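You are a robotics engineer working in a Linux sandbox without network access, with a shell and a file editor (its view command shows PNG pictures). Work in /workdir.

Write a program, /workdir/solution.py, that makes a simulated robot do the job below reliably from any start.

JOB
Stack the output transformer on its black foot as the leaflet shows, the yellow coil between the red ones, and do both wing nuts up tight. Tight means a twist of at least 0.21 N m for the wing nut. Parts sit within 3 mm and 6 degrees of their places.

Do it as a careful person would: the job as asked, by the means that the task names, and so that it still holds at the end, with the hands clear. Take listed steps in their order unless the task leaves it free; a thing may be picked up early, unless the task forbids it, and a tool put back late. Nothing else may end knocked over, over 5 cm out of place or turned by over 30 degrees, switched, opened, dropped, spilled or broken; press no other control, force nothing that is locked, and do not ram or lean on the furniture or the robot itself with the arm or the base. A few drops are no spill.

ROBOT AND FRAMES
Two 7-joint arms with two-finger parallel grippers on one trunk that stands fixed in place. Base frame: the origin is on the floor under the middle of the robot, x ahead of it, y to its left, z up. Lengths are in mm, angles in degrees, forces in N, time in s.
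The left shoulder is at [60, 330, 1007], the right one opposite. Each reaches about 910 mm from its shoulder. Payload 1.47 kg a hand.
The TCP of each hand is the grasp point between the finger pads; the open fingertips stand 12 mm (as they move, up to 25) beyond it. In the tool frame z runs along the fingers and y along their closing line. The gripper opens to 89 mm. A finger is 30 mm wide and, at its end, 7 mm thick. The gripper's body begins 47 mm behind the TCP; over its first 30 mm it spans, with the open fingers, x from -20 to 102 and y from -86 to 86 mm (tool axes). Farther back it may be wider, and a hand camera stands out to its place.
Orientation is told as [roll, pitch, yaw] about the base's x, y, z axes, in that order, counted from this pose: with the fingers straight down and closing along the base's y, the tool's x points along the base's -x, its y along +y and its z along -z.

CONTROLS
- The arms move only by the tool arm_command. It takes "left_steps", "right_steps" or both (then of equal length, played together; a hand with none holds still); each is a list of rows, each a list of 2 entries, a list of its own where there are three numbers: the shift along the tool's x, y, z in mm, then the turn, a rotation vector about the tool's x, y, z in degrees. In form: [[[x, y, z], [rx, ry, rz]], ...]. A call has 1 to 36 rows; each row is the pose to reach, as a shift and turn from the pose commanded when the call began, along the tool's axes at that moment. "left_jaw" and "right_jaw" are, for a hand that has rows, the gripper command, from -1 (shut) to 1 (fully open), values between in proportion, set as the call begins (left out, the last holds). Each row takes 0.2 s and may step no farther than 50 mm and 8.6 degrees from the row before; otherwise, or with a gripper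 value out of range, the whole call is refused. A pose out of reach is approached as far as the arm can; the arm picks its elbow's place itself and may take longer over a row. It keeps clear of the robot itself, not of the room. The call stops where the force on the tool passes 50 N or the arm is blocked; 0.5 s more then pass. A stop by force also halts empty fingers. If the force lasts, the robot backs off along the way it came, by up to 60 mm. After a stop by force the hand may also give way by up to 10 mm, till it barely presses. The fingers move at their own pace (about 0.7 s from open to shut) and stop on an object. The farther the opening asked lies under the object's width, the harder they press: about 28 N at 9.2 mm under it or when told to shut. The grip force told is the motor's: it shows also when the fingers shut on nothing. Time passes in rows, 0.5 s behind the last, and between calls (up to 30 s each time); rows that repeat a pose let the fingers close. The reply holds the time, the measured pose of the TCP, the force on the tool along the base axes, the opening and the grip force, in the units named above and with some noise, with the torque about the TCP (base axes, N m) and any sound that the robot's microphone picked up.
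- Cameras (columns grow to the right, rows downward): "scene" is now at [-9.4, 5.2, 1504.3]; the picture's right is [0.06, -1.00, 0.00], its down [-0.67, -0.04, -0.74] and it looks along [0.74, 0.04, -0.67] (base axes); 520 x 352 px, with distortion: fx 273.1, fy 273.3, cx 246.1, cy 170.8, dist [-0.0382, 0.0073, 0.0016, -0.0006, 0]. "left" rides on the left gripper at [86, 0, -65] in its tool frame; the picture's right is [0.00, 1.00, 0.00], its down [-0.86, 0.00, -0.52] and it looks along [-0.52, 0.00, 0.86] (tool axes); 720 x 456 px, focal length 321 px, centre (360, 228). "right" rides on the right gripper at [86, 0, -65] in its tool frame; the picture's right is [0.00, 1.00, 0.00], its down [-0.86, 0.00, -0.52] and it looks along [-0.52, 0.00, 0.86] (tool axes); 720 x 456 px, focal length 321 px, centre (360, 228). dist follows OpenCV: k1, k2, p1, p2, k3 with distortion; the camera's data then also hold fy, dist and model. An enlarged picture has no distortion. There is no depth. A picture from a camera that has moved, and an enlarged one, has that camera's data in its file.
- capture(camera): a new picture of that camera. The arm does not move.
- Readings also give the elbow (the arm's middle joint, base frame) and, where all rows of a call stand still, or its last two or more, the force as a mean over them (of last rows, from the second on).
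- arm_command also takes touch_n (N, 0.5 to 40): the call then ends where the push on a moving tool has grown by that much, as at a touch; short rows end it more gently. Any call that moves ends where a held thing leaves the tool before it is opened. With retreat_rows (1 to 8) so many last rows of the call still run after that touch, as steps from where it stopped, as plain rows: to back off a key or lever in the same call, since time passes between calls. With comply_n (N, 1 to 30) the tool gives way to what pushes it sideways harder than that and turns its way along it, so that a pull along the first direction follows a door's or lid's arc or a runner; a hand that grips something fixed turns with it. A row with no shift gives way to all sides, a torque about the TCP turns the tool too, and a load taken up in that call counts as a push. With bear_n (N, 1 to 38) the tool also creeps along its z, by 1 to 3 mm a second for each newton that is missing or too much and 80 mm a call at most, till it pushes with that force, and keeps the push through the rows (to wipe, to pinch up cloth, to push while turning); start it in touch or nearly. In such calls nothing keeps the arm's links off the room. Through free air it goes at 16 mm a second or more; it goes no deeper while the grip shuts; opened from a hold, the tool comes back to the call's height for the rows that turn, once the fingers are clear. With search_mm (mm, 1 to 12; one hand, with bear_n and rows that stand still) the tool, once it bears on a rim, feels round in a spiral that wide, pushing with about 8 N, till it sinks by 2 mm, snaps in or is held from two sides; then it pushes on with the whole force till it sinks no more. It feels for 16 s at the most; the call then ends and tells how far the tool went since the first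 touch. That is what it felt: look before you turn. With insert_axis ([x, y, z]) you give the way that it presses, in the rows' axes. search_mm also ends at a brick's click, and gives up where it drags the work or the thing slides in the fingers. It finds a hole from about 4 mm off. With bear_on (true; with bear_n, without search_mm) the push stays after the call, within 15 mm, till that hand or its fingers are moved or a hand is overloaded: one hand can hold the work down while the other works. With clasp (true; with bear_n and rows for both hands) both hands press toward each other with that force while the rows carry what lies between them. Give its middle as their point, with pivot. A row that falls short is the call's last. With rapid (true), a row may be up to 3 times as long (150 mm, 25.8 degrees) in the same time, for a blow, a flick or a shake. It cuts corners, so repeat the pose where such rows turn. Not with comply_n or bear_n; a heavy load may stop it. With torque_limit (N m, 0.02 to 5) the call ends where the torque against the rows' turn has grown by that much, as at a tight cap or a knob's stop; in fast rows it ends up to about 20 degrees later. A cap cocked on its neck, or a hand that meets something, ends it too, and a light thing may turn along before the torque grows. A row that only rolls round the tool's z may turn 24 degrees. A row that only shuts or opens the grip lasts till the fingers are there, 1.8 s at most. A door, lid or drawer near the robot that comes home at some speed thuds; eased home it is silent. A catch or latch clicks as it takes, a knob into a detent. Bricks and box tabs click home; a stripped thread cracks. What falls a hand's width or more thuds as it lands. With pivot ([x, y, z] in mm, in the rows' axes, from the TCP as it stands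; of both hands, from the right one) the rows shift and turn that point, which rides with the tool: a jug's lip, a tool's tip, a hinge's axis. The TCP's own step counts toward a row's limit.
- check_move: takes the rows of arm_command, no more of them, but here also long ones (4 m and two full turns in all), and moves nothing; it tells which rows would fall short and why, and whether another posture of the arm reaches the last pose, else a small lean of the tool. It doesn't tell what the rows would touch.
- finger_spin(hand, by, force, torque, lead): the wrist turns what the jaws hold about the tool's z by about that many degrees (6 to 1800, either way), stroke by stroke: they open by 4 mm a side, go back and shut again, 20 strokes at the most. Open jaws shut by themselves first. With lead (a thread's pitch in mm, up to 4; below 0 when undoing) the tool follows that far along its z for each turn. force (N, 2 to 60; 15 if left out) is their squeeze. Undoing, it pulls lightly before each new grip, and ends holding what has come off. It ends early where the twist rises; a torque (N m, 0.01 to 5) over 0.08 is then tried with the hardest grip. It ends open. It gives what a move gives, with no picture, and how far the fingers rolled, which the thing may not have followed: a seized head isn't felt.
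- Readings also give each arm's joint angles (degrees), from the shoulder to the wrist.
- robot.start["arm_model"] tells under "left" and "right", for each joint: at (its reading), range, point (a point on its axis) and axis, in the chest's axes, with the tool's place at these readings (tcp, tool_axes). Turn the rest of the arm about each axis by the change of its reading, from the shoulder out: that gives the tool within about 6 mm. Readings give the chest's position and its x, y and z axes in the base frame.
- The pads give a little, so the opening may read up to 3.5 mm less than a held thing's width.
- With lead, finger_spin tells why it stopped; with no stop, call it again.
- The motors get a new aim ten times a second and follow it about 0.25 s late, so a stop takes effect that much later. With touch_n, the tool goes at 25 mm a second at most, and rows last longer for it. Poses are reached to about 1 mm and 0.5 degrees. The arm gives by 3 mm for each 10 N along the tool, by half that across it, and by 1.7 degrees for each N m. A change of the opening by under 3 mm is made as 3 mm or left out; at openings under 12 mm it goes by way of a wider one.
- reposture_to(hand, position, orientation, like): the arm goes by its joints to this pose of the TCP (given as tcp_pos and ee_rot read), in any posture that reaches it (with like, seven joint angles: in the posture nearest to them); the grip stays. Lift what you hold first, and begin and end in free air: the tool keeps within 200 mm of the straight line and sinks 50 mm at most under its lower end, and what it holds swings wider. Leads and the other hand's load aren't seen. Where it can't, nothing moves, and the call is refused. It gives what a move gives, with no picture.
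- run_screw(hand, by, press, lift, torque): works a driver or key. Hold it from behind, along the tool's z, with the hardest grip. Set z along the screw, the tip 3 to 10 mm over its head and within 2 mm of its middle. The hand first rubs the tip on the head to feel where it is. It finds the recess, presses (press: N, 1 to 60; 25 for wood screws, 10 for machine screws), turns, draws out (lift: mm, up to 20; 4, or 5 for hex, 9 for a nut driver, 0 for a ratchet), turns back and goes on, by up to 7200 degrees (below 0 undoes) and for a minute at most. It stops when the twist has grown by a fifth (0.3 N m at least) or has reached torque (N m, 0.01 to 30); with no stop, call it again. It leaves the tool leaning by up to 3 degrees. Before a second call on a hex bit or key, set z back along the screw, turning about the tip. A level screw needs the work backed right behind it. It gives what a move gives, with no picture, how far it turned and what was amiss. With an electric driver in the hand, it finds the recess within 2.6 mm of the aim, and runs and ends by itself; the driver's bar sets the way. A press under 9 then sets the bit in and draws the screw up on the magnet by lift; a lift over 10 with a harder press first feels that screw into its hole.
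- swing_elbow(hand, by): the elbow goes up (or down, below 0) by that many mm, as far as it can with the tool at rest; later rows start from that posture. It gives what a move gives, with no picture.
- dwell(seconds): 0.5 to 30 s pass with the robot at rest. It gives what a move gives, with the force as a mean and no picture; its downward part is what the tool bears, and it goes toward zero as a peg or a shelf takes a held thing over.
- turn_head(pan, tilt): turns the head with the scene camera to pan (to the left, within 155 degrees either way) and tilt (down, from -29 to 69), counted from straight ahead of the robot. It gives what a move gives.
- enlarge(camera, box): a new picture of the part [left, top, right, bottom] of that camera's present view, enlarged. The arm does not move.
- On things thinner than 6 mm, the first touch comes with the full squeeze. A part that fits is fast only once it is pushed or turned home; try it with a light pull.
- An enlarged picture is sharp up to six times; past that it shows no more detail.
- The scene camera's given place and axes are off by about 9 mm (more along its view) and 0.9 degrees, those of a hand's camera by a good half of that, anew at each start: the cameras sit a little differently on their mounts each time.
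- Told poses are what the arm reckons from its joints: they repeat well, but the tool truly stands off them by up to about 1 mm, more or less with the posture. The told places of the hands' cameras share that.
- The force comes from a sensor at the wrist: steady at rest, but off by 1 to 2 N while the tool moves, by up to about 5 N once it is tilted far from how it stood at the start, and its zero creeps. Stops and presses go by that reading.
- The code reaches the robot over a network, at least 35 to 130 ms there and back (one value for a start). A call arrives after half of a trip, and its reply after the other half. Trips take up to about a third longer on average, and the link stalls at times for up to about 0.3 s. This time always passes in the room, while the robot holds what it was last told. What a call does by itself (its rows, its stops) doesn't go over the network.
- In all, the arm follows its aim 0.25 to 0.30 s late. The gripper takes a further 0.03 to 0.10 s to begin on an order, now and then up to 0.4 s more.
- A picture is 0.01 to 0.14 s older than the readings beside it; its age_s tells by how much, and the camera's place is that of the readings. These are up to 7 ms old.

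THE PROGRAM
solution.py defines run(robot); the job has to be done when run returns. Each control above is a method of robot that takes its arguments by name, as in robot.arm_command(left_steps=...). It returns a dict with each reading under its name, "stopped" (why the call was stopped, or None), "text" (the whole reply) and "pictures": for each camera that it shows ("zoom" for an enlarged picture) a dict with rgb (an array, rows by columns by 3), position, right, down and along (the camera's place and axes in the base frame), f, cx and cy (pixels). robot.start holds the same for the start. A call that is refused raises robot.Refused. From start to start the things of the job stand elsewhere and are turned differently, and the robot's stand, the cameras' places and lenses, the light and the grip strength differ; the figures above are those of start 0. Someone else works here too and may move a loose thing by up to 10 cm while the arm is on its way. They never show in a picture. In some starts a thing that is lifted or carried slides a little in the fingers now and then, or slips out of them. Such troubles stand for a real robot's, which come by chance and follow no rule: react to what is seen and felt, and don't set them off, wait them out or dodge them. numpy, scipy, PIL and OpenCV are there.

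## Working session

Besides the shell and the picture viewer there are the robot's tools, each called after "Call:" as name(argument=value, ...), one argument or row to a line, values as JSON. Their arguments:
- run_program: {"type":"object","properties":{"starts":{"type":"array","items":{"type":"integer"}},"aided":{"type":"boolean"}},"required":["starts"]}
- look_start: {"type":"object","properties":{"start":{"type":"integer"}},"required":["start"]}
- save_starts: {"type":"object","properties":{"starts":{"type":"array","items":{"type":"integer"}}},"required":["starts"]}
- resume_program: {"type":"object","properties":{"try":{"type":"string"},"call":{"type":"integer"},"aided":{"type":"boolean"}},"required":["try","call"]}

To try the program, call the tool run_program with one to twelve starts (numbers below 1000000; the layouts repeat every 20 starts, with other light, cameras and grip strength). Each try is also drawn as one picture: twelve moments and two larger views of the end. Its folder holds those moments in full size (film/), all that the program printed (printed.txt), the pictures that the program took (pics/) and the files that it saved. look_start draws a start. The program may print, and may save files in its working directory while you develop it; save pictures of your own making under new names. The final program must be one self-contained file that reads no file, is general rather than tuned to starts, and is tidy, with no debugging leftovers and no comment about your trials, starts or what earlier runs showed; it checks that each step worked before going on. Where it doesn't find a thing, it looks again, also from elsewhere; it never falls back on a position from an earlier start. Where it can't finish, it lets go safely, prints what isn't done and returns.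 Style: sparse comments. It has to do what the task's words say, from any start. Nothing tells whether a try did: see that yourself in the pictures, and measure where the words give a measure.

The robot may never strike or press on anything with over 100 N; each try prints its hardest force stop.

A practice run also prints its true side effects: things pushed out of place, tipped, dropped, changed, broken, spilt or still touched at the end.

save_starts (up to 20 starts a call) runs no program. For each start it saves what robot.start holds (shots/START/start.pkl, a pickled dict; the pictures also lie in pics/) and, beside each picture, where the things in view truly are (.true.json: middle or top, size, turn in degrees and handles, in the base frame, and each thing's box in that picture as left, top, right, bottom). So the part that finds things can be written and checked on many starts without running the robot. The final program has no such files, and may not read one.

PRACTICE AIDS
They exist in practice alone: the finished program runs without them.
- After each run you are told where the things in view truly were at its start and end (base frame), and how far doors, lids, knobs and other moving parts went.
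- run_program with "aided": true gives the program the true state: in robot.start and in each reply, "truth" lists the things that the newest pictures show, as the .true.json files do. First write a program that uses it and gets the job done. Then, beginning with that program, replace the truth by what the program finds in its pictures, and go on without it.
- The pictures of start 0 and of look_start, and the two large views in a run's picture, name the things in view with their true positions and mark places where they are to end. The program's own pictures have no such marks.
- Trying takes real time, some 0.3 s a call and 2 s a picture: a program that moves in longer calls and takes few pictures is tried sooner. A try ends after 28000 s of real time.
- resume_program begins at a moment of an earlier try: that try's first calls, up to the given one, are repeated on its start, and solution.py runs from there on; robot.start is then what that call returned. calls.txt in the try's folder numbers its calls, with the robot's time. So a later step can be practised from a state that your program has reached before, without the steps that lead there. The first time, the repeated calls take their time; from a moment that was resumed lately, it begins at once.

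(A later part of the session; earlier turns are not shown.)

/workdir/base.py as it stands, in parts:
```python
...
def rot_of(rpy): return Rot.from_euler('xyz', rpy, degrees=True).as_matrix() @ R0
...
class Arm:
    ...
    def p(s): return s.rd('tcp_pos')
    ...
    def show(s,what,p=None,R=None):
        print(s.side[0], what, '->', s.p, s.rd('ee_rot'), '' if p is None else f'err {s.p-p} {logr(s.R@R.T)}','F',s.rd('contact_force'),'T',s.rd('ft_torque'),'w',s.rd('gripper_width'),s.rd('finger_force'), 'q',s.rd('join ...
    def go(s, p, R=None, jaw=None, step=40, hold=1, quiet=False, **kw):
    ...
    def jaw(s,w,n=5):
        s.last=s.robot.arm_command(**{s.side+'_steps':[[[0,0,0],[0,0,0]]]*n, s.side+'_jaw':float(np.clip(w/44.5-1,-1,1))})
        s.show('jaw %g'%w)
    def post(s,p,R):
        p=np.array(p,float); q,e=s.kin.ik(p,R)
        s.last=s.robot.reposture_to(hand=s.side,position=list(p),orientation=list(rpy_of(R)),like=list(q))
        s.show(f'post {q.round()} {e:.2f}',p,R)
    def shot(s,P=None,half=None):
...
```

```bash
cd /workdir && cat vis.py && cat models.py && cat mont.py && ls runs
```

```text
import numpy as np, cv2
from scipy.spatial.transform import Rotation as Rot
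def turn(v): return Rot.from_rotvec(v, degrees=True).as_matrix()
def turn_of(R): return Rot.from_matrix(R).as_rotvec(degrees=True)
def pose(p=(0,0,0), R=None):
    T=np.eye(4); T[:3,3]=p
    if R is not None: T[:3,:3]=R
    return T
def flat(x,y,z,yaw=0.): return pose((x,y,z),turn([0,0,yaw]))
def nudge(d): return pose(d[:3],turn(d[3:]))
inv=np.linalg.inv
def apply(T,P): return P@T[:3,:3].T+T[:3,3]
def unit(v): return v/np.linalg.norm(v,axis=-1,keepdims=True)
MOUNT=pose((86,0,-65),np.array([[0,-.856,-.517],[1,0,0],[0,-.517,.856]]))
MOUNT[:3,:3]=Rot.from_matrix(MOUNT[:3,:3]).as_matrix()

class Shape:
    """Edge points with tangents, and boxes that hide what is behind them."""
    def __init__(s): s.rows=[]; s.boxes=[]; s.rods=[]
    def line(s,a,b,n,radius=0.):
        a,b=np.array(a,float),np.array(b,float)
        for t in (np.arange(n)+.5)/n: s.rows.append(np.r_[a+t*(b-a),unit(b-a),radius])
    def ring(s,x,y,z,r,n):
        for a in (np.arange(n)+.5)*2*np.pi/n: s.rows.append([x+r*np.cos(a),y+r*np.sin(a),z,-np.sin(a),np.cos(a),0,0])
    def rect(s,x,a,b,z,na,nb,cut=1.):
        for k in (-1,1):
            s.line((x-a+cut,k*b,z),(x+a-cut,k*b,z),na); s.line((x+k*a,cut-b,z),(x+k*a,b-cut,z),nb)
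    def posts(s,x,a,b,z0,z1,n):
        for i in (-1,1):
            for k in (-1,1): s.line((x+i*a,k*b,z0),(x+i*a,k*b,z1),n)
    def rod(s,x,y,r,z0,z1,n):
        for k in (-1,1): s.line((x,y,z0),(x,y,z1),n,k*r)
    def box(s,lo,hi): s.boxes.append([lo,hi])
    def round(s,x,y,r,z0,z1): s.rods.append([x,y,r,z0,z1])
    def done(s):
        r=np.array(s.rows,float); s.P,s.T,s.r=r[:,:3],r[:,3:6],r[:,6]
        s.boxes=np.array(s.boxes,float).reshape(-1,2,3); s.rods=np.array(s.rods,float).reshape(-1,5); return s
    def hides(s,T,eye,P,grow):
        Ti=inv(T); o=apply(Ti,eye); d=apply(Ti,P)-o; d[abs(d)<1e-9]=1e-9
        out=np.zeros(len(P),bool)
        for lo,hi in s.boxes:
            a,b=(lo-grow-o)/d,(hi+grow-o)/d
            out|=np.maximum(np.minimum(a,b).max(1),0)<np.minimum(np.maximum(a,b).min(1),1)
        for x,y,r,z0,z1 in s.rods:
            e=o[:2]-(x,y); A=(d[:,:2]**2).sum(1); B=d[:,:2]@e/A
            h=np.sqrt(np.maximum(B*B-(e@e-(r+grow)**2)/A,0))
            a,b=(z0-grow-o[2])/d[:,2],(z1+grow-o[2])/d[:,2]
            out|=np.maximum(np.maximum(-B-h,np.minimum(a,b)),0)<np.minimum(np.minimum(-B+h,np.maximum(a,b)),1)
        return out

class View:
    def __init__(s,pic,mount):
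        s.rgb=pic['rgb']; s.f,s.c=pic['f'],np.array([pic['cx'],pic['cy']])
        s.told=pose(pic['position'],Rot.from_matrix(np.array([pic['right'],pic['down'],pic['along']]).T).as_matrix())
        s.tool=s.told@inv(MOUNT); s.mount=mount; s.soft={}
        s.size=np.array(s.rgb.shape[1::-1])
    @property
    def cam(s): return s.told@nudge(s.mount)
    def project(s,P):
        Q=apply(inv(s.cam),P); return s.c+s.f*Q[...,:2]/np.maximum(Q[...,2:],1),Q[...,2]
    def sample(s,uv,blur):
        blur=min((.8,1.6,3.2,6.4),key=lambda b:abs(np.log(b/blur)))
        if blur not in s.soft: s.soft[blur]=cv2.GaussianBlur(s.rgb.astype('f4'),(0,0),blur)
        m=(uv-.5).astype('f4').reshape(-1,uv.shape[-2],2)
        out=[cv2.remap(s.soft[blur],m[i:i+30000],None,cv2.INTER_LINEAR,borderMode=cv2.BORDER_REPLICATE) for i in range(0,len(m),30000)]
        return np.concatenate(out).reshape(*uv.shape[:-1],3)

def outline(shape,T,eye,k=slice(None)):
    P=apply(T,shape.P[k]); D=shape.T[k]@T[:3,:3].T
    return P+shape.r[k,None]*unit(np.cross(D,P-eye)+1e-9),D

def visible(view,shape,T,others=()):
    eye=view.cam[:3,3]; P,D=outline(shape,T,eye); uv,z=view.project(P)
    ok=(z>15)&(uv>4).all(1)&(uv<view.size-4).all(1)&(np.linalg.norm(np.cross(D,unit(P-eye)),axis=1)>.2)
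    ok&=~shape.hides(T,eye,P,-.2)
    for other,To,grow in others: ok&=~other.hides(To,eye,P,grow)
    k=np.flatnonzero(ok); t=unit(view.project(P[k]+.1*D[k])[0]-uv[k])
    return k,uv[k],t,z[k]

def edges(view,shape,T,reach,others=()):
    """For each visible model point, the picture's edge nearby, within reach (mm)."""
    k,uv,t,z=visible(view,shape,T,others); n=t[:,::-1]*(1,-1)
    if len(k)==0: return k,uv,n,0
    scale=view.f/z; step=np.maximum(reach*scale/10,.4)
    s=np.arange(-12,13)[None,:]*step[:,None]
    along=np.linspace(-1,1,5)[None,:]*np.maximum(.35*scale,1.5)[:,None]
    at=uv[:,None,None]+s[:,None,:,None]*n[:,None,None]+along[:,:,None,None]*t[:,None,None]
    blur=max(np.median(step),.8)
    prof=np.sqrt(view.sample(at,blur).mean(1)+4)
    g=np.linalg.norm(prof[:,2:]-prof[:,:-2],axis=2)/(2*step[:,None])*max(blur,1.2)
    peak=(g[:,1:-1]>=g[:,:-2])&(g[:,1:-1]>g[:,2:])
    worth=np.sqrt(g[:,1:-1])*peak*np.exp(-.5*(np.arange(-10,11)/7)**2)
    j=worth.argmax(1)+1; i=np.arange(len(k)); a,b,c=g[i,j-1],g[i,j],g[i,j+1]
    off=(j-11+.5*(a-c)/np.minimum(a-2*b+c,-1e-6))*step
    good=(worth.max(1)>0)&(b>.06)
    return k[good],(uv+off[:,None]*n)[good],n[good],len(k)

def misses(view,shape,T,k,uv,n):
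    at,z=view.project(outline(shape,T,view.cam[:3,3],k)[0])
    return ((at-uv)*n).sum(1)*z/view.f

def score(view,shape,T,tries,blur_mm,others=()):
    """How well the picture's edges bear out each of the poses tried (near T)."""
    k,uv,t,z=visible(view,shape,T,others)
    if len(k)<6: return np.zeros(len(tries))
    blur=max(blur_mm*view.f/np.median(z),.8)
    P,D=outline(shape,T,view.cam[:3,3],k); M=tries@inv(T)
    P=np.einsum('aij,nj->ani',M[:,:3,:3],P)+M[:,None,:3,3]; D=np.einsum('aij,nj->ani',M[:,:3,:3],D)
    uv=view.project(P)[0]; n=unit(view.project(P+.1*D)[0]-uv+1e-9)[...,::-1]*(blur,-blur)
    g=np.linalg.norm(np.sqrt(view.sample(uv+n,blur)+4)-np.sqrt(view.sample(uv-n,blur)+4),axis=-1)
    return (g/(g+.7)).mean(1)

def grid(*axes):
    d=np.stack(np.meshgrid(*axes,indexing='ij'),-1).reshape(-1,6)
    T=np.tile(np.eye(4),(len(d),1,1)); T[:,:3,3]=d[:,:3]; T[:,:3,:3]=turn(d[:,3:]); return T

def draw(view,shape,T,others=(),im=None,col=(0,255,0)):
    im=(255*(view.rgb/255.)**.7).astype('u1') if im is None else im
    k,uv,t,z=visible(view,shape,T,others)
    for p,d in zip(uv-.5,t): cv2.line(im,tuple(((p-2*d)*16).round().astype(int)),tuple(((p+2*d)*16).round().astype(int)),col,1,cv2.LINE_AA,4)
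    return im
from vis import *
DIM=dict(
 foot=dict(w=40,t=3,px=42.2,py=16.2,pz=10,pw=1.5,sx=54,sr=3,sz=103,tr=2.3),
 core=dict(a=38.1,b=12.7,h=50.8,c=12.7,o=25.4,y=12.7),
 bar=dict(a=38.1,b=12.7,h=12.7),
 coil=dict(a=24.7,b=27,h=12,ia=13.2,ib=13.1),
 chan=dict(a=67,b=16.5,h=12,hx=54,hr=3.7),
 strip=dict(a=67,b=17,h=3,hx=54,hr=3.7,px=18,py=9,pz=10,pr=2.3),
 collar=dict(r=8,i=3.4,h=14),
 nut=dict(r=7,i=3.3,h=10,t=1.4,x0=7,z0=2.5,x1=12,z1=4.5,x2=16.5,z2=11,x3=16,z3=16.5,x4=12.5,z4=17.5,x5=7,z5=11))
def foot(w,t,px,py,pz,pw,sx,sr,sz,tr):
    s=Shape(); s.rect(0,px,py,pz,16,6,2); s.rect(0,px-pw,py-pw,pz,8,3,3)
    for k in (-1,1):
        s.line((-34,k*w,t),(34,k*w,t),12); s.line((-px+2,k*py,t),(px-2,k*py,t),8)
        s.rod(k*sx,0,sr,10,sz-20,20); s.ring(k*sx,0,sz,tr,12); s.round(k*sx,0,sr,0,sz-1); s.round(k*sx,0,5.5,0,7.5)
    s.box((-75,-40,0),(75,40,t)); s.box((-px,-py,0),(px,py,pz)); return s.done()
def core(a,b,h,c,o,y):
    s=Shape()
    for x,w,n in ((0,c,8),((a+o)/2,(a-o)/2,4),(-(a+o)/2,(a-o)/2,4)):
        s.rect(x,w,b,h,n,8); s.posts(x,w,b,y+2,h-2,6); s.box((x-w,-b,0),(x+w,b,h))
    for i in (-1,1):
        for k in (-1,1): s.line((i*(c+1),k*b,y),(i*(o-1),k*b,y),3)
    s.box((-a,-b,0),(a,b,y)); return s.done()
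def bar(a,b,h):
    s=Shape(); s.rect(0,a,b,h,20,10); s.rect(0,a,b,0,8,5); s.posts(0,a,b,1,h-1,3); s.box((-a,-b,0),(a,b,h)); return s.done()
def coil(a,b,h,ia,ib):
    s=Shape(); s.rect(0,a,b,h,12,12,5.5); s.rect(0,ia,ib,h,10,10); s.rect(0,a,b,0,5,5,6)
    s.box((-a,-b,0),(a,b,h)); return s.done()
def chan(a,b,h,hx,hr):
    s=Shape(); s.rect(0,a,b,h,28,10); s.box((-a,-b,0),(a,b,h))
    for k in (-1,1): s.ring(k*hx,0,h,hr,16); s.line((-a+2,k*b,0),(a-2,k*b,0),10)
    return s.done()
def strip(a,b,h,hx,hr,px,py,pz,pr):
    s=Shape(); s.rect(0,a,b,h,28,10); s.rect(0,a,b,0,10,5); s.box((-a,-b,0),(a,b,h))
    for k in (-1,1):
        s.ring(k*hx,0,h,hr,16)
        for x in (-px,0,px): s.ring(x,k*py,pz,pr,6); s.round(x,k*py,pr,h,pz)
    return s.done()
def collar(r,i,h):
    s=Shape(); s.ring(0,0,h,r,32); s.ring(0,0,h,i,20); s.ring(0,0,0,r,24); s.rod(0,0,r,1,h-1,5); s.round(0,0,r,0,h); return s.done()
def nut(r,i,h,t,**w):
    s=Shape(); s.ring(0,0,h,r,32); s.ring(0,0,h,i,20); s.ring(0,0,0,r,24); s.rod(0,0,r,1,h-1,4); s.round(0,0,r,0,h)
    pts=[(w['x%d'%j],w['z%d'%j]) for j in range(6)]
    for e in (-1,1):
        for k in (-1,1):
            for (x0,z0),(x1,z1),n in zip(pts,pts[1:],(2,3,3,2,4)): s.line((e*x0,k*t,z0),(e*x1,k*t,z1),n)
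        for xa,xb,za,zb in ((6,10,3.5,11),(9,12.5,4.8,14),(12,15.7,10,16.3)):
            s.box((min(e*xa,e*xb),-t,za),(max(e*xa,e*xb),t,zb))
    return s.done()
def tip_z(w): return 12+13*(1-(w/88.7)**2)
def fingers(w):
    s=Shape(); s.line((0,0,0),(1,0,0),1); z=tip_z(w)
    for k in (-1,1):
        for x,y0,y1,za,zb in ((15.5,0,7.5,z-45,z),(9,0,14,z-45,z-7),(16,0,26,z-90,z-38)):
            ys=sorted((k*(w/2+y0),k*(w/2+y1))); s.box((-x,ys[0],za),(x,ys[1],zb))
    return s.done()
def make(kind,d=None): return globals()[kind](**(d or DIM[kind]))
import pickle,sys,numpy as np
from PIL import Image, ImageDraw
def mont(ims,names,out,cols=2,flip=True,size=(720,456)):
    rows=(len(ims)+cols-1)//cols
    W=Image.new('RGB',(size[0]*cols,size[1]*rows))
    for i,(im,n) in enumerate(zip(ims,names)):
        im=Image.fromarray(np.ascontiguousarray(im[::-1,::-1]) if flip else im)
        if im.size[0]>size[0] or im.size[1]>size[1]: im.thumbnail(size)
        ImageDraw.Draw(im).text((4,4),n,fill=(0,255,0))
        W.paste(im,(size[0]*(i%cols),size[1]*(i//cols)))
    W.save(out)
if __name__=='__main__':
    S=pickle.load(open(sys.argv[1],'rb'))
    ns=sys.argv[3:]
    mont([S[n]['rgb'] for n in ns],ns,sys.argv[2])
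002_start0
003_start0
004_start0
005_start0
006_start0
007_start0
008_start100
008_start101
008_start103
008_start104
008_start106
008_start109
008_start110
008_start113
008_start115
008_start116
008_start118
008_start119
```

```bash
cd /workdir && cat solution.py | tail -n 30 && cat ba.py && python3 mont.py runs/008_start100/S.pkl pics/m.png left_survey right_survey left_cal0 right_cal0 left_fin0 left_fin1
```

```text
        if P is None: pic = s.robot.capture(camera=s.side)['pictures'][s.side]
        else:
            R=s.R; c=dict(position=s.p+R@[86,0,-65],right=R[:,1],down=R@[-.856,0,-.517],along=R@[-.517,0,.856],f=321,cx=360,cy=228)
            (u,v),z = proj(c,P); w = min(max(half*321/z,60),360); h = w*456/720
            if not(0<u<720 and 0<v<456): return None
            u=np.clip(u,w,720-w); v=np.clip(v,h,456-h)
            pic=s.robot.enlarge(camera=s.side, box=[int(u-w),int(v-h),int(u+w),int(v+h)])['pictures']['zoom']
        pic=dict(pic); pic['p']=s.p; pic['R']=s.R; pic['w']=s.rd('gripper_width'); pic['side']=s.side
        return pic
def run(robot):
    L, R = Arm(robot,'left'), Arm(robot,'right')
    S={'scene':robot.start['pictures']['scene']}
    for A,y in ((L,250),(R,-250)):
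        A.go([520,y,np.clip(A.p[2],1020,1100)],hold=0)
    for A,y in ((L,150),(R,-250)):
        A.post([690,y,985],rot_of([0,20,180])); print(A.rd('elbow'))
        A.go(A.p,A.R,quiet=True)
        S[A.side+'_survey']=A.shot()
    for A,P,p,yaws in ((L,[656,170,775],[665,170,865],(180,270,90)),(R,[696,-50,770],[690,-50,895],(180,90,270))):
        for i,yaw in enumerate(yaws):
            if i==2: A.go(p,rot_of([0,0,180]),hold=0,quiet=True)
            A.go(p,rot_of([0,0,yaw]))
            S[f'{A.side}_cal{i}']=A.shot(P,95 if A is R else 70)
        for k,box in enumerate(([130,270,290,371],[430,270,590,371])):
            pic=robot.enlarge(camera=A.side,box=box)['pictures']['zoom']; pic['w']=A.rd('gripper_width'); pic['p']=A.p; S[f'{A.side}_fin{k}']=pic
        A.go(np.add(p,[0,0,10]),rot_of([0,20,yaw]) if A is L else rot_of([0,-20,yaw]))
        S[f'{A.side}_cal3']=A.shot(P,95 if A is R else 70)
        if A is L: A.go([560,280,980],rot_of([0,0,90])); print(A.rd('elbow'))
    print([l for l in R.last['text'].split('\n') if 'so far' in l or 'leant' in l])
    pickle.dump(S,open('S.pkl','wb'))
import pickle,sys,json
from models import *
from mont import mont
np.set_printoptions(precision=2,suppress=True,linewidth=200)
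S=pickle.load(open('runs/005_start0/S.pkl','rb'))
mounts=dict(left=np.zeros(6),right=np.zeros(6))
PARTS=dict(foot=('foot',696,-50,757,-90),core=('core',756,170,757,-90),bar=('bar',656,170,765,-90),r1=('coil',624,305,757,-90),r2=('coil',706,305,757,-90),y=('coil',788,305,757,-90),
 chan=('chan',711,-260,762,-90),strip=('strip',781,-260,765,-90),col=('collar',641,-290,757,0),n1=('nut',691,-410,757,-20),n2=('nut',771,-410,757,10))
T={n:flat(*v[1:]) for n,v in PARTS.items()}
obs=[]
for k,p in S.items():
    if '_' not in k: continue
    n=k.split('_')[1]; n='foot' if n in('all','s1','s2') else n
    v=View(p,mounts[p['side']]); v.side=p['side']; v.name=k; v.w=float(p['w']); obs.append((v,n))
def others(v,n):
    return [(fingers(v.w),v.tool,2.)]+[(make(PARTS[m][0]),T[m],1.) for m in T if m!=n and np.linalg.norm(T[m][:3,3]-T[n][:3,3])<130]
# coarse mount offset
for side in mounts:
    best=None
    g=grid(np.arange(-9,9.1,1.5),np.arange(-9,9.1,1.5),np.arange(-9,9.1,1.5),[0],[0],[0]); tot=0
    for v,n in obs:
        if v.side!=side or n in('col','n1','n2'): continue
        tries=v.told@inv(g)@inv(v.told)@T[n]
        tot=tot+score(v,make(PARTS[n][0]),T[n],tries,1.,others(v,n))
    mounts[side][:3]=g[tot.argmax()][:3,3]; print(side,mounts[side])
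def solve(reaches,dims,view_sd=0):
    keys=[(kind,d) for kind in DIM for d in DIM[kind]] if dims else []
    names=list(T); N=12+4*len(names)+len(keys)+2+6*len(stations)
    for reach in reaches:
        H=np.zeros((N,N)); b=np.zeros(N); allr=[]
        for v,n in obs:
            kind=PARTS[n][0]; sh=make(kind); st=v.name.split('_')[0]; E=stations[st]
            v.told=v.told0@nudge(E); v.f=v.f0*(1+F[v.side]/100)
            k,uv,nn,cnt=edges(v,sh,T[n],reach,others(v,n))
            if len(k)<5: continue
            r=misses(v,sh,T[n],k,uv,nn); J=[];idx=[]
            for i in range(6):
                v.mount[i]+=.01; c=(misses(v,sh,T[n],k,uv,nn)-r)/.01; v.mount[i]-=.01; J+=[c,c]; idx+=[i+6*(v.side=='right'),N-6*len(stations)+6*list(stations).index(st)+i]
            for j,i in enumerate((0,1,2,5)):
                d=np.zeros(6);d[i]=.01; J.append((misses(v,sh,T[n]@nudge(d),k,uv,nn)-r)/.01); idx.append(12+4*names.index(n)+j)
            for j,(kk,d) in enumerate(keys):
                if kk==kind:
                    D=dict(DIM[kind]);D[d]+=.01; J.append((misses(v,make(kind,D),T[n],k,uv,nn)-r)/.01); idx.append(12+4*len(names)+j)
            v.f*=1.0001; J.append((misses(v,sh,T[n],k,uv,nn)-r)/.01); v.f/=1.0001; idx.append(N-6*len(stations)-2+(v.side=='right'))
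            J=np.array(J).T; c=max(reach/3,.1); w=1/(1+(r/c)**2)**2/.15**2
            H[np.ix_(idx,idx)]+=J.T@(J*w[:,None]); b[idx]+=J.T@(w*r); allr.append(r); v.stat=(cnt,len(k),(abs(r)<.2).sum(),np.median(abs(r)))
        pr=np.r_[np.full(12+4*len(names),1e-2),np.full(len(keys),.5),[1e-2 if dims and FREEF else 1e8]*2,np.tile(1/np.array([.25]*3+[.05]*3)**2*(1 if view_sd else 1e6),len(stations))]
        b[N-6*len(stations):]+=pr[N-6*len(stations):]*np.concatenate(list(stations.values()))
        for j,n in enumerate(names):
            i=12+4*j; pr[i:i+2]=1/.1**2; b[i:i+2]+=pr[i:i+2]*(T[n][:3,:3].T@(T[n][:3,3]-PARTS[n][1:4]))[:2]
        x=-np.linalg.solve(H+np.diag(pr),b)
        mounts['left']+=x[:6]; mounts['right']+=x[6:12]
        for j,n in enumerate(names):
            d=x[12+4*j:16+4*j]; T[n]=T[n]@nudge(np.r_[d[:3],0,0,d[3]])
        for j,(kk,d) in enumerate(keys): DIM[kk][d]+=x[12+4*len(names)+j]
        for j,st in enumerate(stations): stations[st]+=x[N-6*len(stations)+6*j:][:6]
        F['left']+=x[N-6*len(stations)-2]; F['right']+=x[N-6*len(stations)-1]
        r=np.concatenate(allr); print(np.array(list(F.values())),end=' '); print(reach,len(r),np.median(abs(r)).round(3),mounts['left'],mounts['right'])
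stations={v.name.split('_')[0]:np.zeros(6) for v,n in obs}
for v,n in obs: v.told0=v.told.copy(); v.f0=v.f
F=dict(left=0.,right=0.); FREEF=int(sys.argv[1])
solve([3,2,2,1.5,1.5],False); solve([1.5,1.2,1,1,.8,.6,.6,.5,.5,.5,.5],True,1)
for n in T: print(n,T[n][:3,3],turn_of(T[n][:3,:3])[2].round(2))
for k in DIM: print(k,{a:round(float(b),2) for a,b in DIM[k].items()})
print('station rms',np.array(list(stations.values())).std(0))
pickle.dump((mounts,T,DIM,stations),open('ba.pkl','wb'))
pickle.dump({v.name:dict(rgb=draw(v,make(PARTS[n][0]),T[n],others(v,n))) for v,n in obs},open('ov.pkl','wb'))
```

View /workdir/pics/m.png

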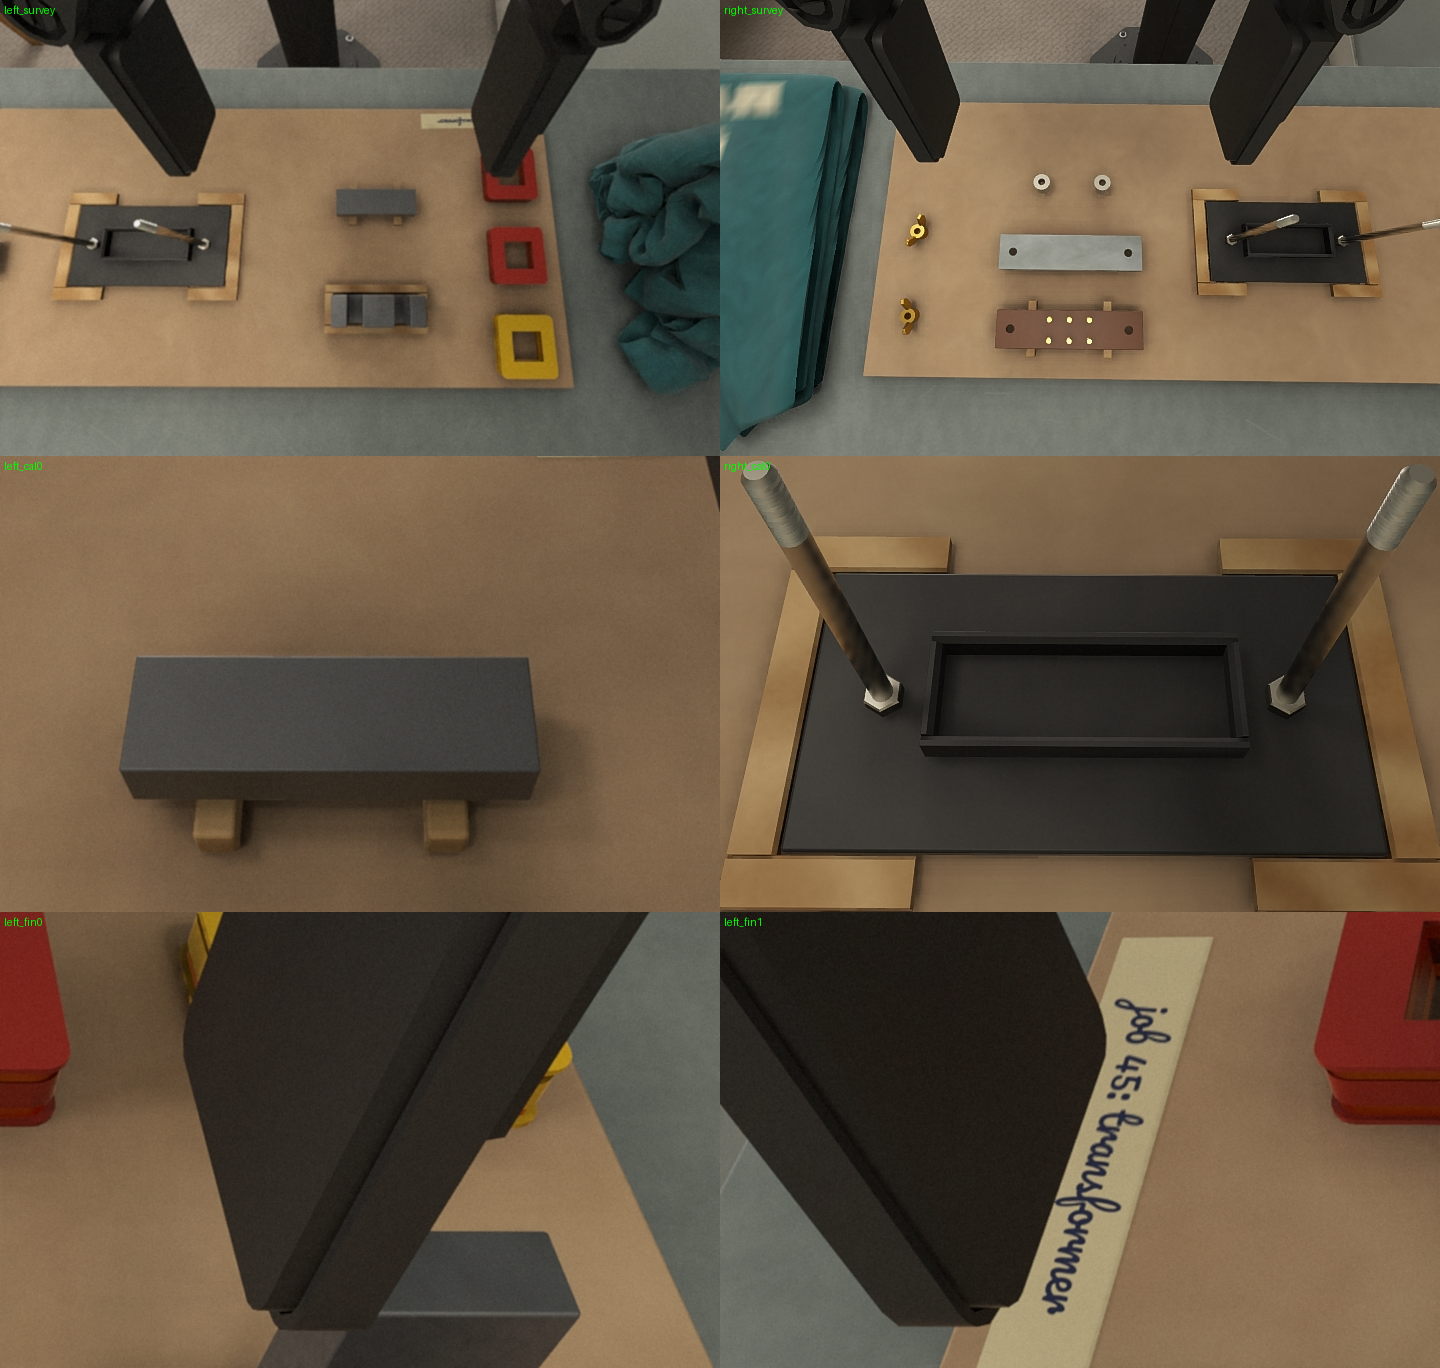

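View /workdir/start0/pics/000_scene.png

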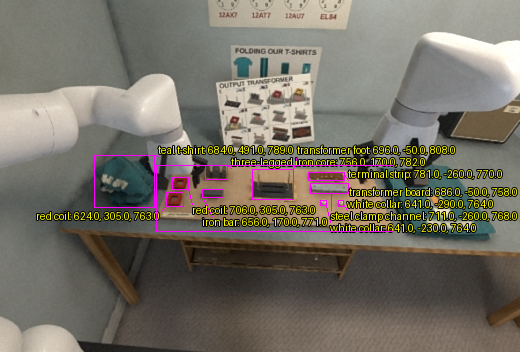

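```bash
cd /workdir && cat > e1.py <<'EOF'
def tr(A,name='wing'):
    r=A.robot.capture(camera=A.side)
    for t in r.get('truth',[]):
        if name in t['name']: print('   T',{k:v for k,v in t.items() if k not in('box','size')})
def run(robot):
    L, R = Arm(robot,'left'), Arm(robot,'right')
    S={}
    R.go([520,-250,np.clip(R.p[2],1020,1100)],hold=0,quiet=True)
    R.post([691,-410,850],rot_of([0,0,160]))
    R.go([691,-410,800],rot_of([0,0,160]),jaw=30/44.5-1)
    R.go([691,-410,784],rot_of([0,0,160]),step=4)
    S['a']=R.shot([691,-410,765],30)
    R.jaw(0)
    S['b']=R.shot([691,-410,765],30)
    R.go([691,-410,900],rot_of([0,0,160]))
    R.go([696,-104,905],rot_of([0,0,270]))
    R.go([696,-104,890],rot_of([0,0,270]),step=4)
    S['c']=R.shot([696,-104,865],30); tr(R)
    R.last=robot.arm_command(right_steps=[[[0,0,0],[0,0,0]]]*5,bear_n=5,search_mm=3); R.show('search'); print(R.last['text'])
    S['d']=R.shot([696,-104,865],30); tr(R)
    pickle.dump(S,open('S.pkl','wb'))
EOF
cat base.py e1.py > solution.py
```

```text
(no output)
```

Call:
run_program(
  starts=[0],
  aided=true,
)

```text
start 0: the program ran to its end; ended at 21 s after 15 calls; force stops 0; side effects: ot nut0 is still touched; picture: runs/009_start0/film.png
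truly, at the start (base frame, mm): three-legged iron core middle [756.0, 170.0, 782.0], turned -90.0 degrees; red coil middle [706.0, 305.0, 763.0], turned -90.0 degrees; yellow coil middle [788.0, 305.0, 763.0], turned -90.0 degrees; red coil middle [624.0, 305.0, 763.0], turned -90.0 degrees; iron bar middle [656.0, 170.0, 771.0], turned -90.0 degrees; steel clamp channel middle [711.0, -260.0, 768.0], turned -90.0 degrees; terminal strip middle [781.0, -260.0, 770.0], turned -90.0 degrees; white collar middle [641.0, -230.0, 764.0], turned -90.0 degrees; white collar middle [641.0, -290.0, 764.0], turned -90.0 degrees; wing nut middle [691.0, -410.0, 766.0], turned -20.0 degrees; wing nut middle [771.0, -410.0, 766.0], turned 10.0 degrees; teal t-shirt middle [684.0, 491.0, 789.0], its own corners (two of the hem, then the upper outer ends) [[692.0, 398.0, 748.0], [665.0, 502.0, 747.0], [813.0, 411.0, 757.0], [624.0, 422.0, 746.0]], the middle of its top edge [716.0, 602.0, 750.0], 12% lying open; transformer foot middle [696.0, -50.0, 808.0], turned -90.0 degrees; transformer board middle [686.0, -50.0, 758.0], turned -90.0 degrees
truly, at the end (base frame, mm): three-legged iron core middle [756.0, 170.0, 782.0], turned -90.0 degrees; red coil middle [706.0, 305.0, 763.0], turned -90.0 degrees; yellow coil middle [788.0, 305.0, 763.0], turned -90.0 degrees; red coil middle [624.0, 305.0, 763.0], turned -90.0 degrees; iron bar middle [656.0, 170.0, 771.0], turned -90.0 degrees; steel clamp channel middle [711.0, -260.0, 768.0], turned -90.0 degrees; terminal strip middle [781.0, -260.0, 770.0], turned -90.0 degrees; white collar middle [641.0, -230.0, 764.0], turned -90.0 degrees; white collar middle [641.0, -290.0, 764.0], turned -90.0 degrees; wing nut middle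 [695.0, -104.0, 860.0], turned 90.0 degrees; transformer foot middle [696.0, -50.0, 808.0], turned -90.0 degrees; transformer board middle [686.0, -50.0, 758.0], turned -90.0 degrees; leaflet middle [1068.0, -18.0, 878.0], turned -73.0 degrees; teal t-shirt middle [684.0, 491.0, 789.0], its own corners (two of the hem, then the upper outer ends) [[692.0, 398.0, 748.0], [665.0, 502.0, 747.0], [813.0, 411.0, 757.0], [624.0, 422.0, 746.0]], the middle of its top edge [716.0, 602.0, 750.0], 12% lying open
799.9] [  0.2   0.3 160.1] err [-0.1 -0.7 -0.1] [-0.29 -0.21  0.1 ] F [ 0.2  0.3 -0.3] T [-0.04  0.02  0.  ] w 29.6 0.0 q [-7 43 -1 84  0 53 13] 
r go -> [ 690.9 -410.   784.2] [ -0.3   0.1 160. ] err [-0.1  0.   0.2] [ 0.25 -0.2   0.  ] F [0.3 0.  0.2] T [-0.01  0.04  0.  ] w 29.6 0.0 q [-7 44  0 84  1 52 12] 
r jaw 0 -> [ 690.9 -410.1  784.1] [ -0.2   0.1 160. ]  F [0.3 0.  0.6] T [-0.01  0.04  0.  ] w 13.6 27.6 q [-7 44  0 84  1 52 12] 
r go -> [ 691.3 -409.8  900.1] [  0.   -0.3 160. ] err [0.3 0.2 0.1] [ 0.1   0.28 -0.  ] F [ 0.2  0.6 -0.3] T [-0.09  0.03  0.  ] w 13.6 27.8 q [-7 36 -1 77  0 67 12] 
r go -> [ 696.7 -104.1  903.8] [  0.   -0.3 -90.2] err [ 0.7 -0.1 -1.2] [-0.3  0.  -0.2] F [-0.2  0.1  0. ] T [-0.01 -0.03 -0.01] w 13.6 27.7 q [  8  48  21  59 -16  76 -63] 
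r go -> [ 696.3 -104.1  889.6] [ -0.1   0.2 -89.8] err [ 0.3 -0.1 -0.4] [0.2 0.1 0.2] F [-0.1 -0.3  0.1] T [0.04 0.   0.  ] w 13.6 28.3 q [  8  48  21  61 -16  73 -64] 
   T {'name': 'wing nut', 'centre': [696.0, -103.0, 872.0], 'yaw': 90.0, 'tilt': 0, 'foot_top_z': [863.0, 881.0]}
r search -> [ 695.6 -104.6  877.6] [  0.    0.  -89.7]  F [1.1 0.3 0.4] T [-0.09 -0.01 -0.01] w 13.6 28.2 q [  8  49  21  63 -16  71 -63] stopped in row 5 (right hand): it sank and bears again, or is held from two sides; the commanded pose is now the measured one
time_s: 20.4
left_tcp_pos: [487.6, 216.6, 995.9]
left_ee_rot: [0.0, 0.1, -0.1]
left_contact_force: [0.2, 0.1, 0.2]
left_mean force: [0.15, 0.06, 0.03]
left_ft_torque: [-0.02, 0.03, 0.01]
left_gripper_width: 88.7
left_finger_force: 0.0
left_joint angles: [68.7, -9.9, -50.7, 118.7, -8.2, 67.9, -158.5]
left_elbow: [90.7, 360.9, 1301.0]
right_tcp_pos: [695.6, -104.6, 877.6]
right_ee_rot: [0.0, 0.0, -89.7]
right_contact_force: [1.1, 0.3, 0.4]
right_mean force: [-1.18, -0.95, 3.17]
right_ft_torque: [-0.09, -0.01, -0.01]
right_gripper_width: 13.6
right_finger_force: 28.2
right_joint angles: [7.6, 48.7, 20.8, 62.6, -16.3, 71.3, -63.3]
right_elbow: [307.9, -278.1, 1163.9]
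right joints allow a turn about the tool's z of: [260.0, -120.0]
the right tool went since the first touch: [-0.8, -0.8, -7.7]
chest position: [0.1, 0.0, 1007.1]
chest axes: [[1.0, 0.0, 0.0], [0.0, 1.0, 0.0], [0.0, 0.0, 1.0]]
head pan, tilt: [3.2, 42.3]
stopped in row 5 (right hand): it sank and bears again, or is held from two sides; the commanded pose is now the measured one
   T {'name': 'wing nut', 'centre': [695.0, -104.0, 860.0], 'yaw': 90.0, 'tilt': 0, 'foot_top_z': [851.0, 869.0]}
```

```bash
cd /workdir && python3 mont.py runs/009_start0/S.pkl pics/m.png a b c d; cat runs/009_start0/calls.txt | cut -c1-150
```

```text
1 1.2 s arm_command
2 5.0 s reposture_to
3 6.2 s arm_command
4 7.8 s arm_command
5 7.9 s enlarge
6 9.9 s arm_command
7 9.9 s enlarge
8 11.5 s arm_command
9 15.1 s arm_command
10 16.7 s arm_command
11 16.7 s enlarge
12 16.8 s capture
13 20.4 s arm_command
14 20.6 s enlarge
15 20.6 s capture
```

View /workdir/pics/m.png

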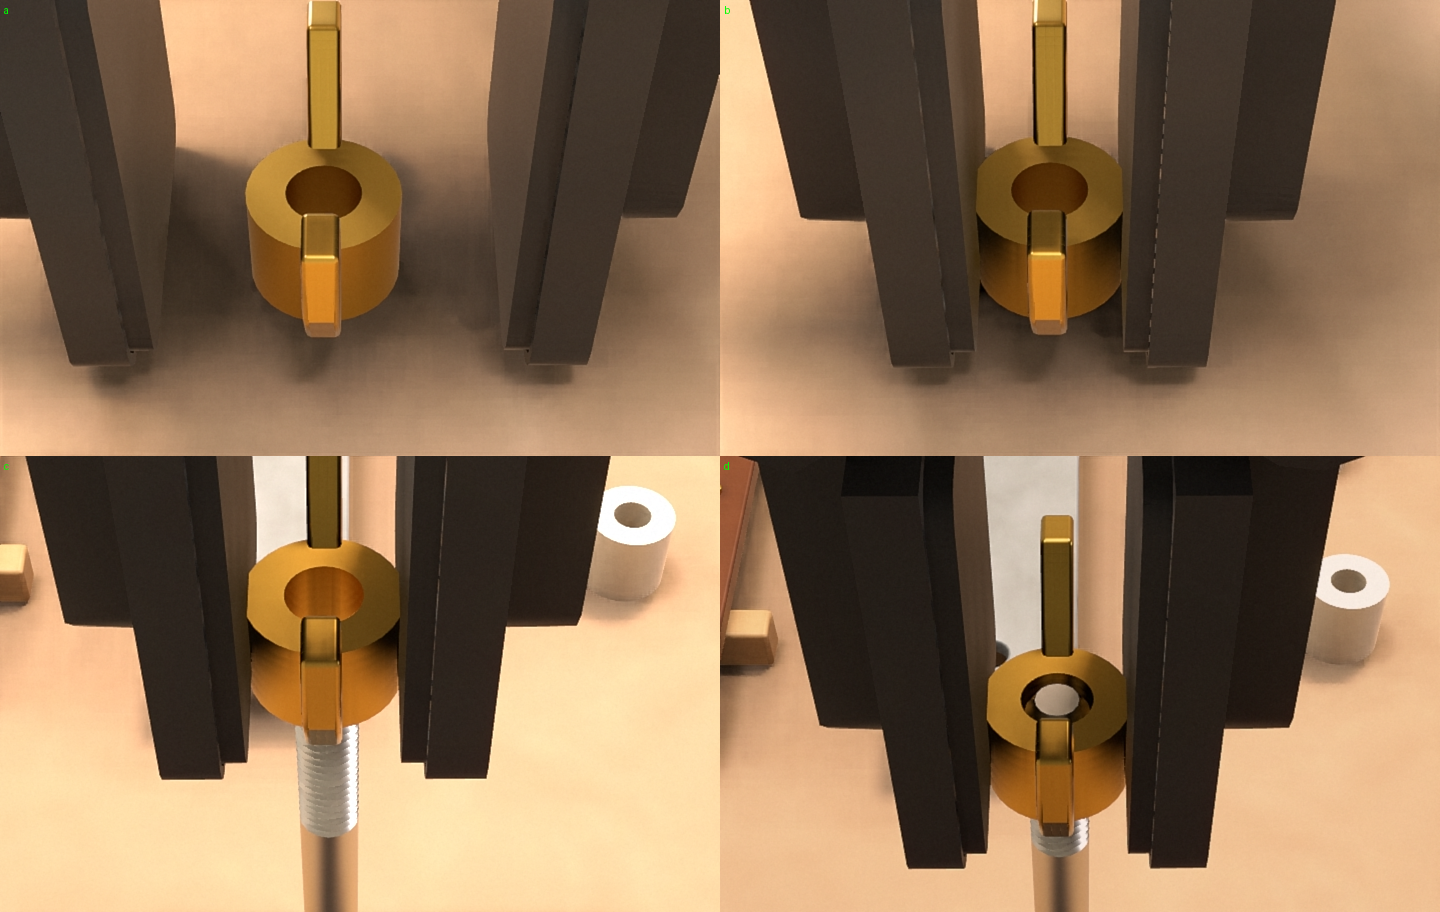

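```bash
cd /workdir && cat > e1.py <<'EOF'
def tr(A,name='wing'):
    r=A.robot.capture(camera=A.side)
    for t in r.get('truth',[]):
        if name in t['name']: print('   T',{k:v for k,v in t.items() if k not in('box','size')})
def extra(r): print([l for l in r['text'].split('\n') if not l.startswith(('left_','right_','chest','head'))])
def run(robot):
    R = Arm(robot,'right')
    S={}
    R.last=robot.arm_command(right_steps=[[[0,0,0],[0,0,22.5*i]] for i in range(1,9)],bear_n=4); R.show('turn'); extra(R.last); tr(R)
    S['a']=R.shot([696,-104,860],30)
    R.last=robot.finger_spin(hand='right',by=360,force=15,lead=1,torque=.3); R.show('spin'); extra(R.last); tr(R)
    S['b']=R.shot([696,-104,860],30)
    pickle.dump(S,open('S.pkl','wb'))
EOF
cat base.py e1.py > solution.py
```

```text
(no output)
```

Call:
resume_program(
  try="runs/009_start0",
  call=13,
  aided=true,
)

```text
start 0: the program ran to its end; ended at 49 s after 6 calls; force stops 0; side effects: none; picture: runs/010_start0/film.png
truly, at the start (base frame, mm): three-legged iron core middle [756.0, 170.0, 782.0], turned -90.0 degrees; red coil middle [706.0, 305.0, 763.0], turned -90.0 degrees; yellow coil middle [788.0, 305.0, 763.0], turned -90.0 degrees; red coil middle [624.0, 305.0, 763.0], turned -90.0 degrees; iron bar middle [656.0, 170.0, 771.0], turned -90.0 degrees; steel clamp channel middle [711.0, -260.0, 768.0], turned -90.0 degrees; terminal strip middle [781.0, -260.0, 770.0], turned -90.0 degrees; white collar middle [641.0, -230.0, 764.0], turned -90.0 degrees; white collar middle [641.0, -290.0, 764.0], turned -90.0 degrees; wing nut middle [691.0, -410.0, 766.0], turned -20.0 degrees; wing nut middle [771.0, -410.0, 766.0], turned 10.0 degrees; teal t-shirt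 middle [684.0, 491.0, 789.0], its own corners (two of the hem, then the upper outer ends) [[692.0, 398.0, 748.0], [665.0, 502.0, 747.0], [813.0, 411.0, 757.0], [624.0, 422.0, 746.0]], the middle of its top edge [716.0, 602.0, 750.0], 12% lying open; transformer foot middle [696.0, -50.0, 808.0], turned -90.0 degrees; transformer board middle [686.0, -50.0, 758.0], turned -90.0 degrees
truly, at the end (base frame, mm): three-legged iron core middle [756.0, 170.0, 782.0], turned -90.0 degrees; red coil middle [706.0, 305.0, 763.0], turned -90.0 degrees; yellow coil middle [788.0, 305.0, 763.0], turned -90.0 degrees; red coil middle [624.0, 305.0, 763.0], turned -90.0 degrees; iron bar middle [656.0, 170.0, 771.0], turned -90.0 degrees; steel clamp channel middle [711.0, -260.0, 768.0], turned -90.0 degrees; terminal strip middle [781.0, -260.0, 770.0], turned -90.0 degrees; white collar middle [641.0, -230.0, 764.0], turned -90.0 degrees; white collar middle [641.0, -290.0, 764.0], turned -90.0 degrees; wing nut middle [695.0, -104.0, 859.0], turned -108.0 degrees; transformer foot middle [696.0, -50.0, 808.0], turned -90.0 degrees; transformer board middle [686.0, -50.0, 758.0], turned -90.0 degrees; leaflet middle [1068.0, -18.0, 878.0], turned -73.0 degrees; teal t-shirt middle [684.0, 491.0, 789.0], its own corners (two of the hem, then the upper outer ends) [[692.0, 398.0, 748.0], [665.0, 502.0, 747.0], [813.0, 411.0, 757.0], [624.0, 422.0, 746.0]], the middle of its top edge [716.0, 602.0, 750.0], 12% lying open
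r turn -> [ 695.8 -103.6  877.1] [-0.2 -0.4 90.2]  F [-1.4  0.7  3.6] T [ 0.   -0.08  0.01] w 13.6 27.6 q [ 26  47 -11  63   9  70 105] 
['time_s: 22.9', "right joints allow a turn about the tool's z of: [80.0, -300.0]"]
   T {'name': 'wing nut', 'centre': [695.0, -104.0, 859.0], 'yaw': -89.0, 'tilt': 0, 'foot_top_z': [851.0, 868.0]}
r spin -> [ 695.6 -103.5  876.6] [-0.4 -0.1 90. ]  F [0.4 0.  0.3] T [ 0.    0.07 -0.01] w 21.1 0.1 q [ 27  47 -12  64   9  70 105] 
['time_s: 48.9', 'fingers rolled: 360.0', 'strokes: 3']
   T {'name': 'wing nut', 'centre': [695.0, -104.0, 859.0], 'yaw': -108.0, 'tilt': 0, 'foot_top_z': [851.0, 868.0]}
```

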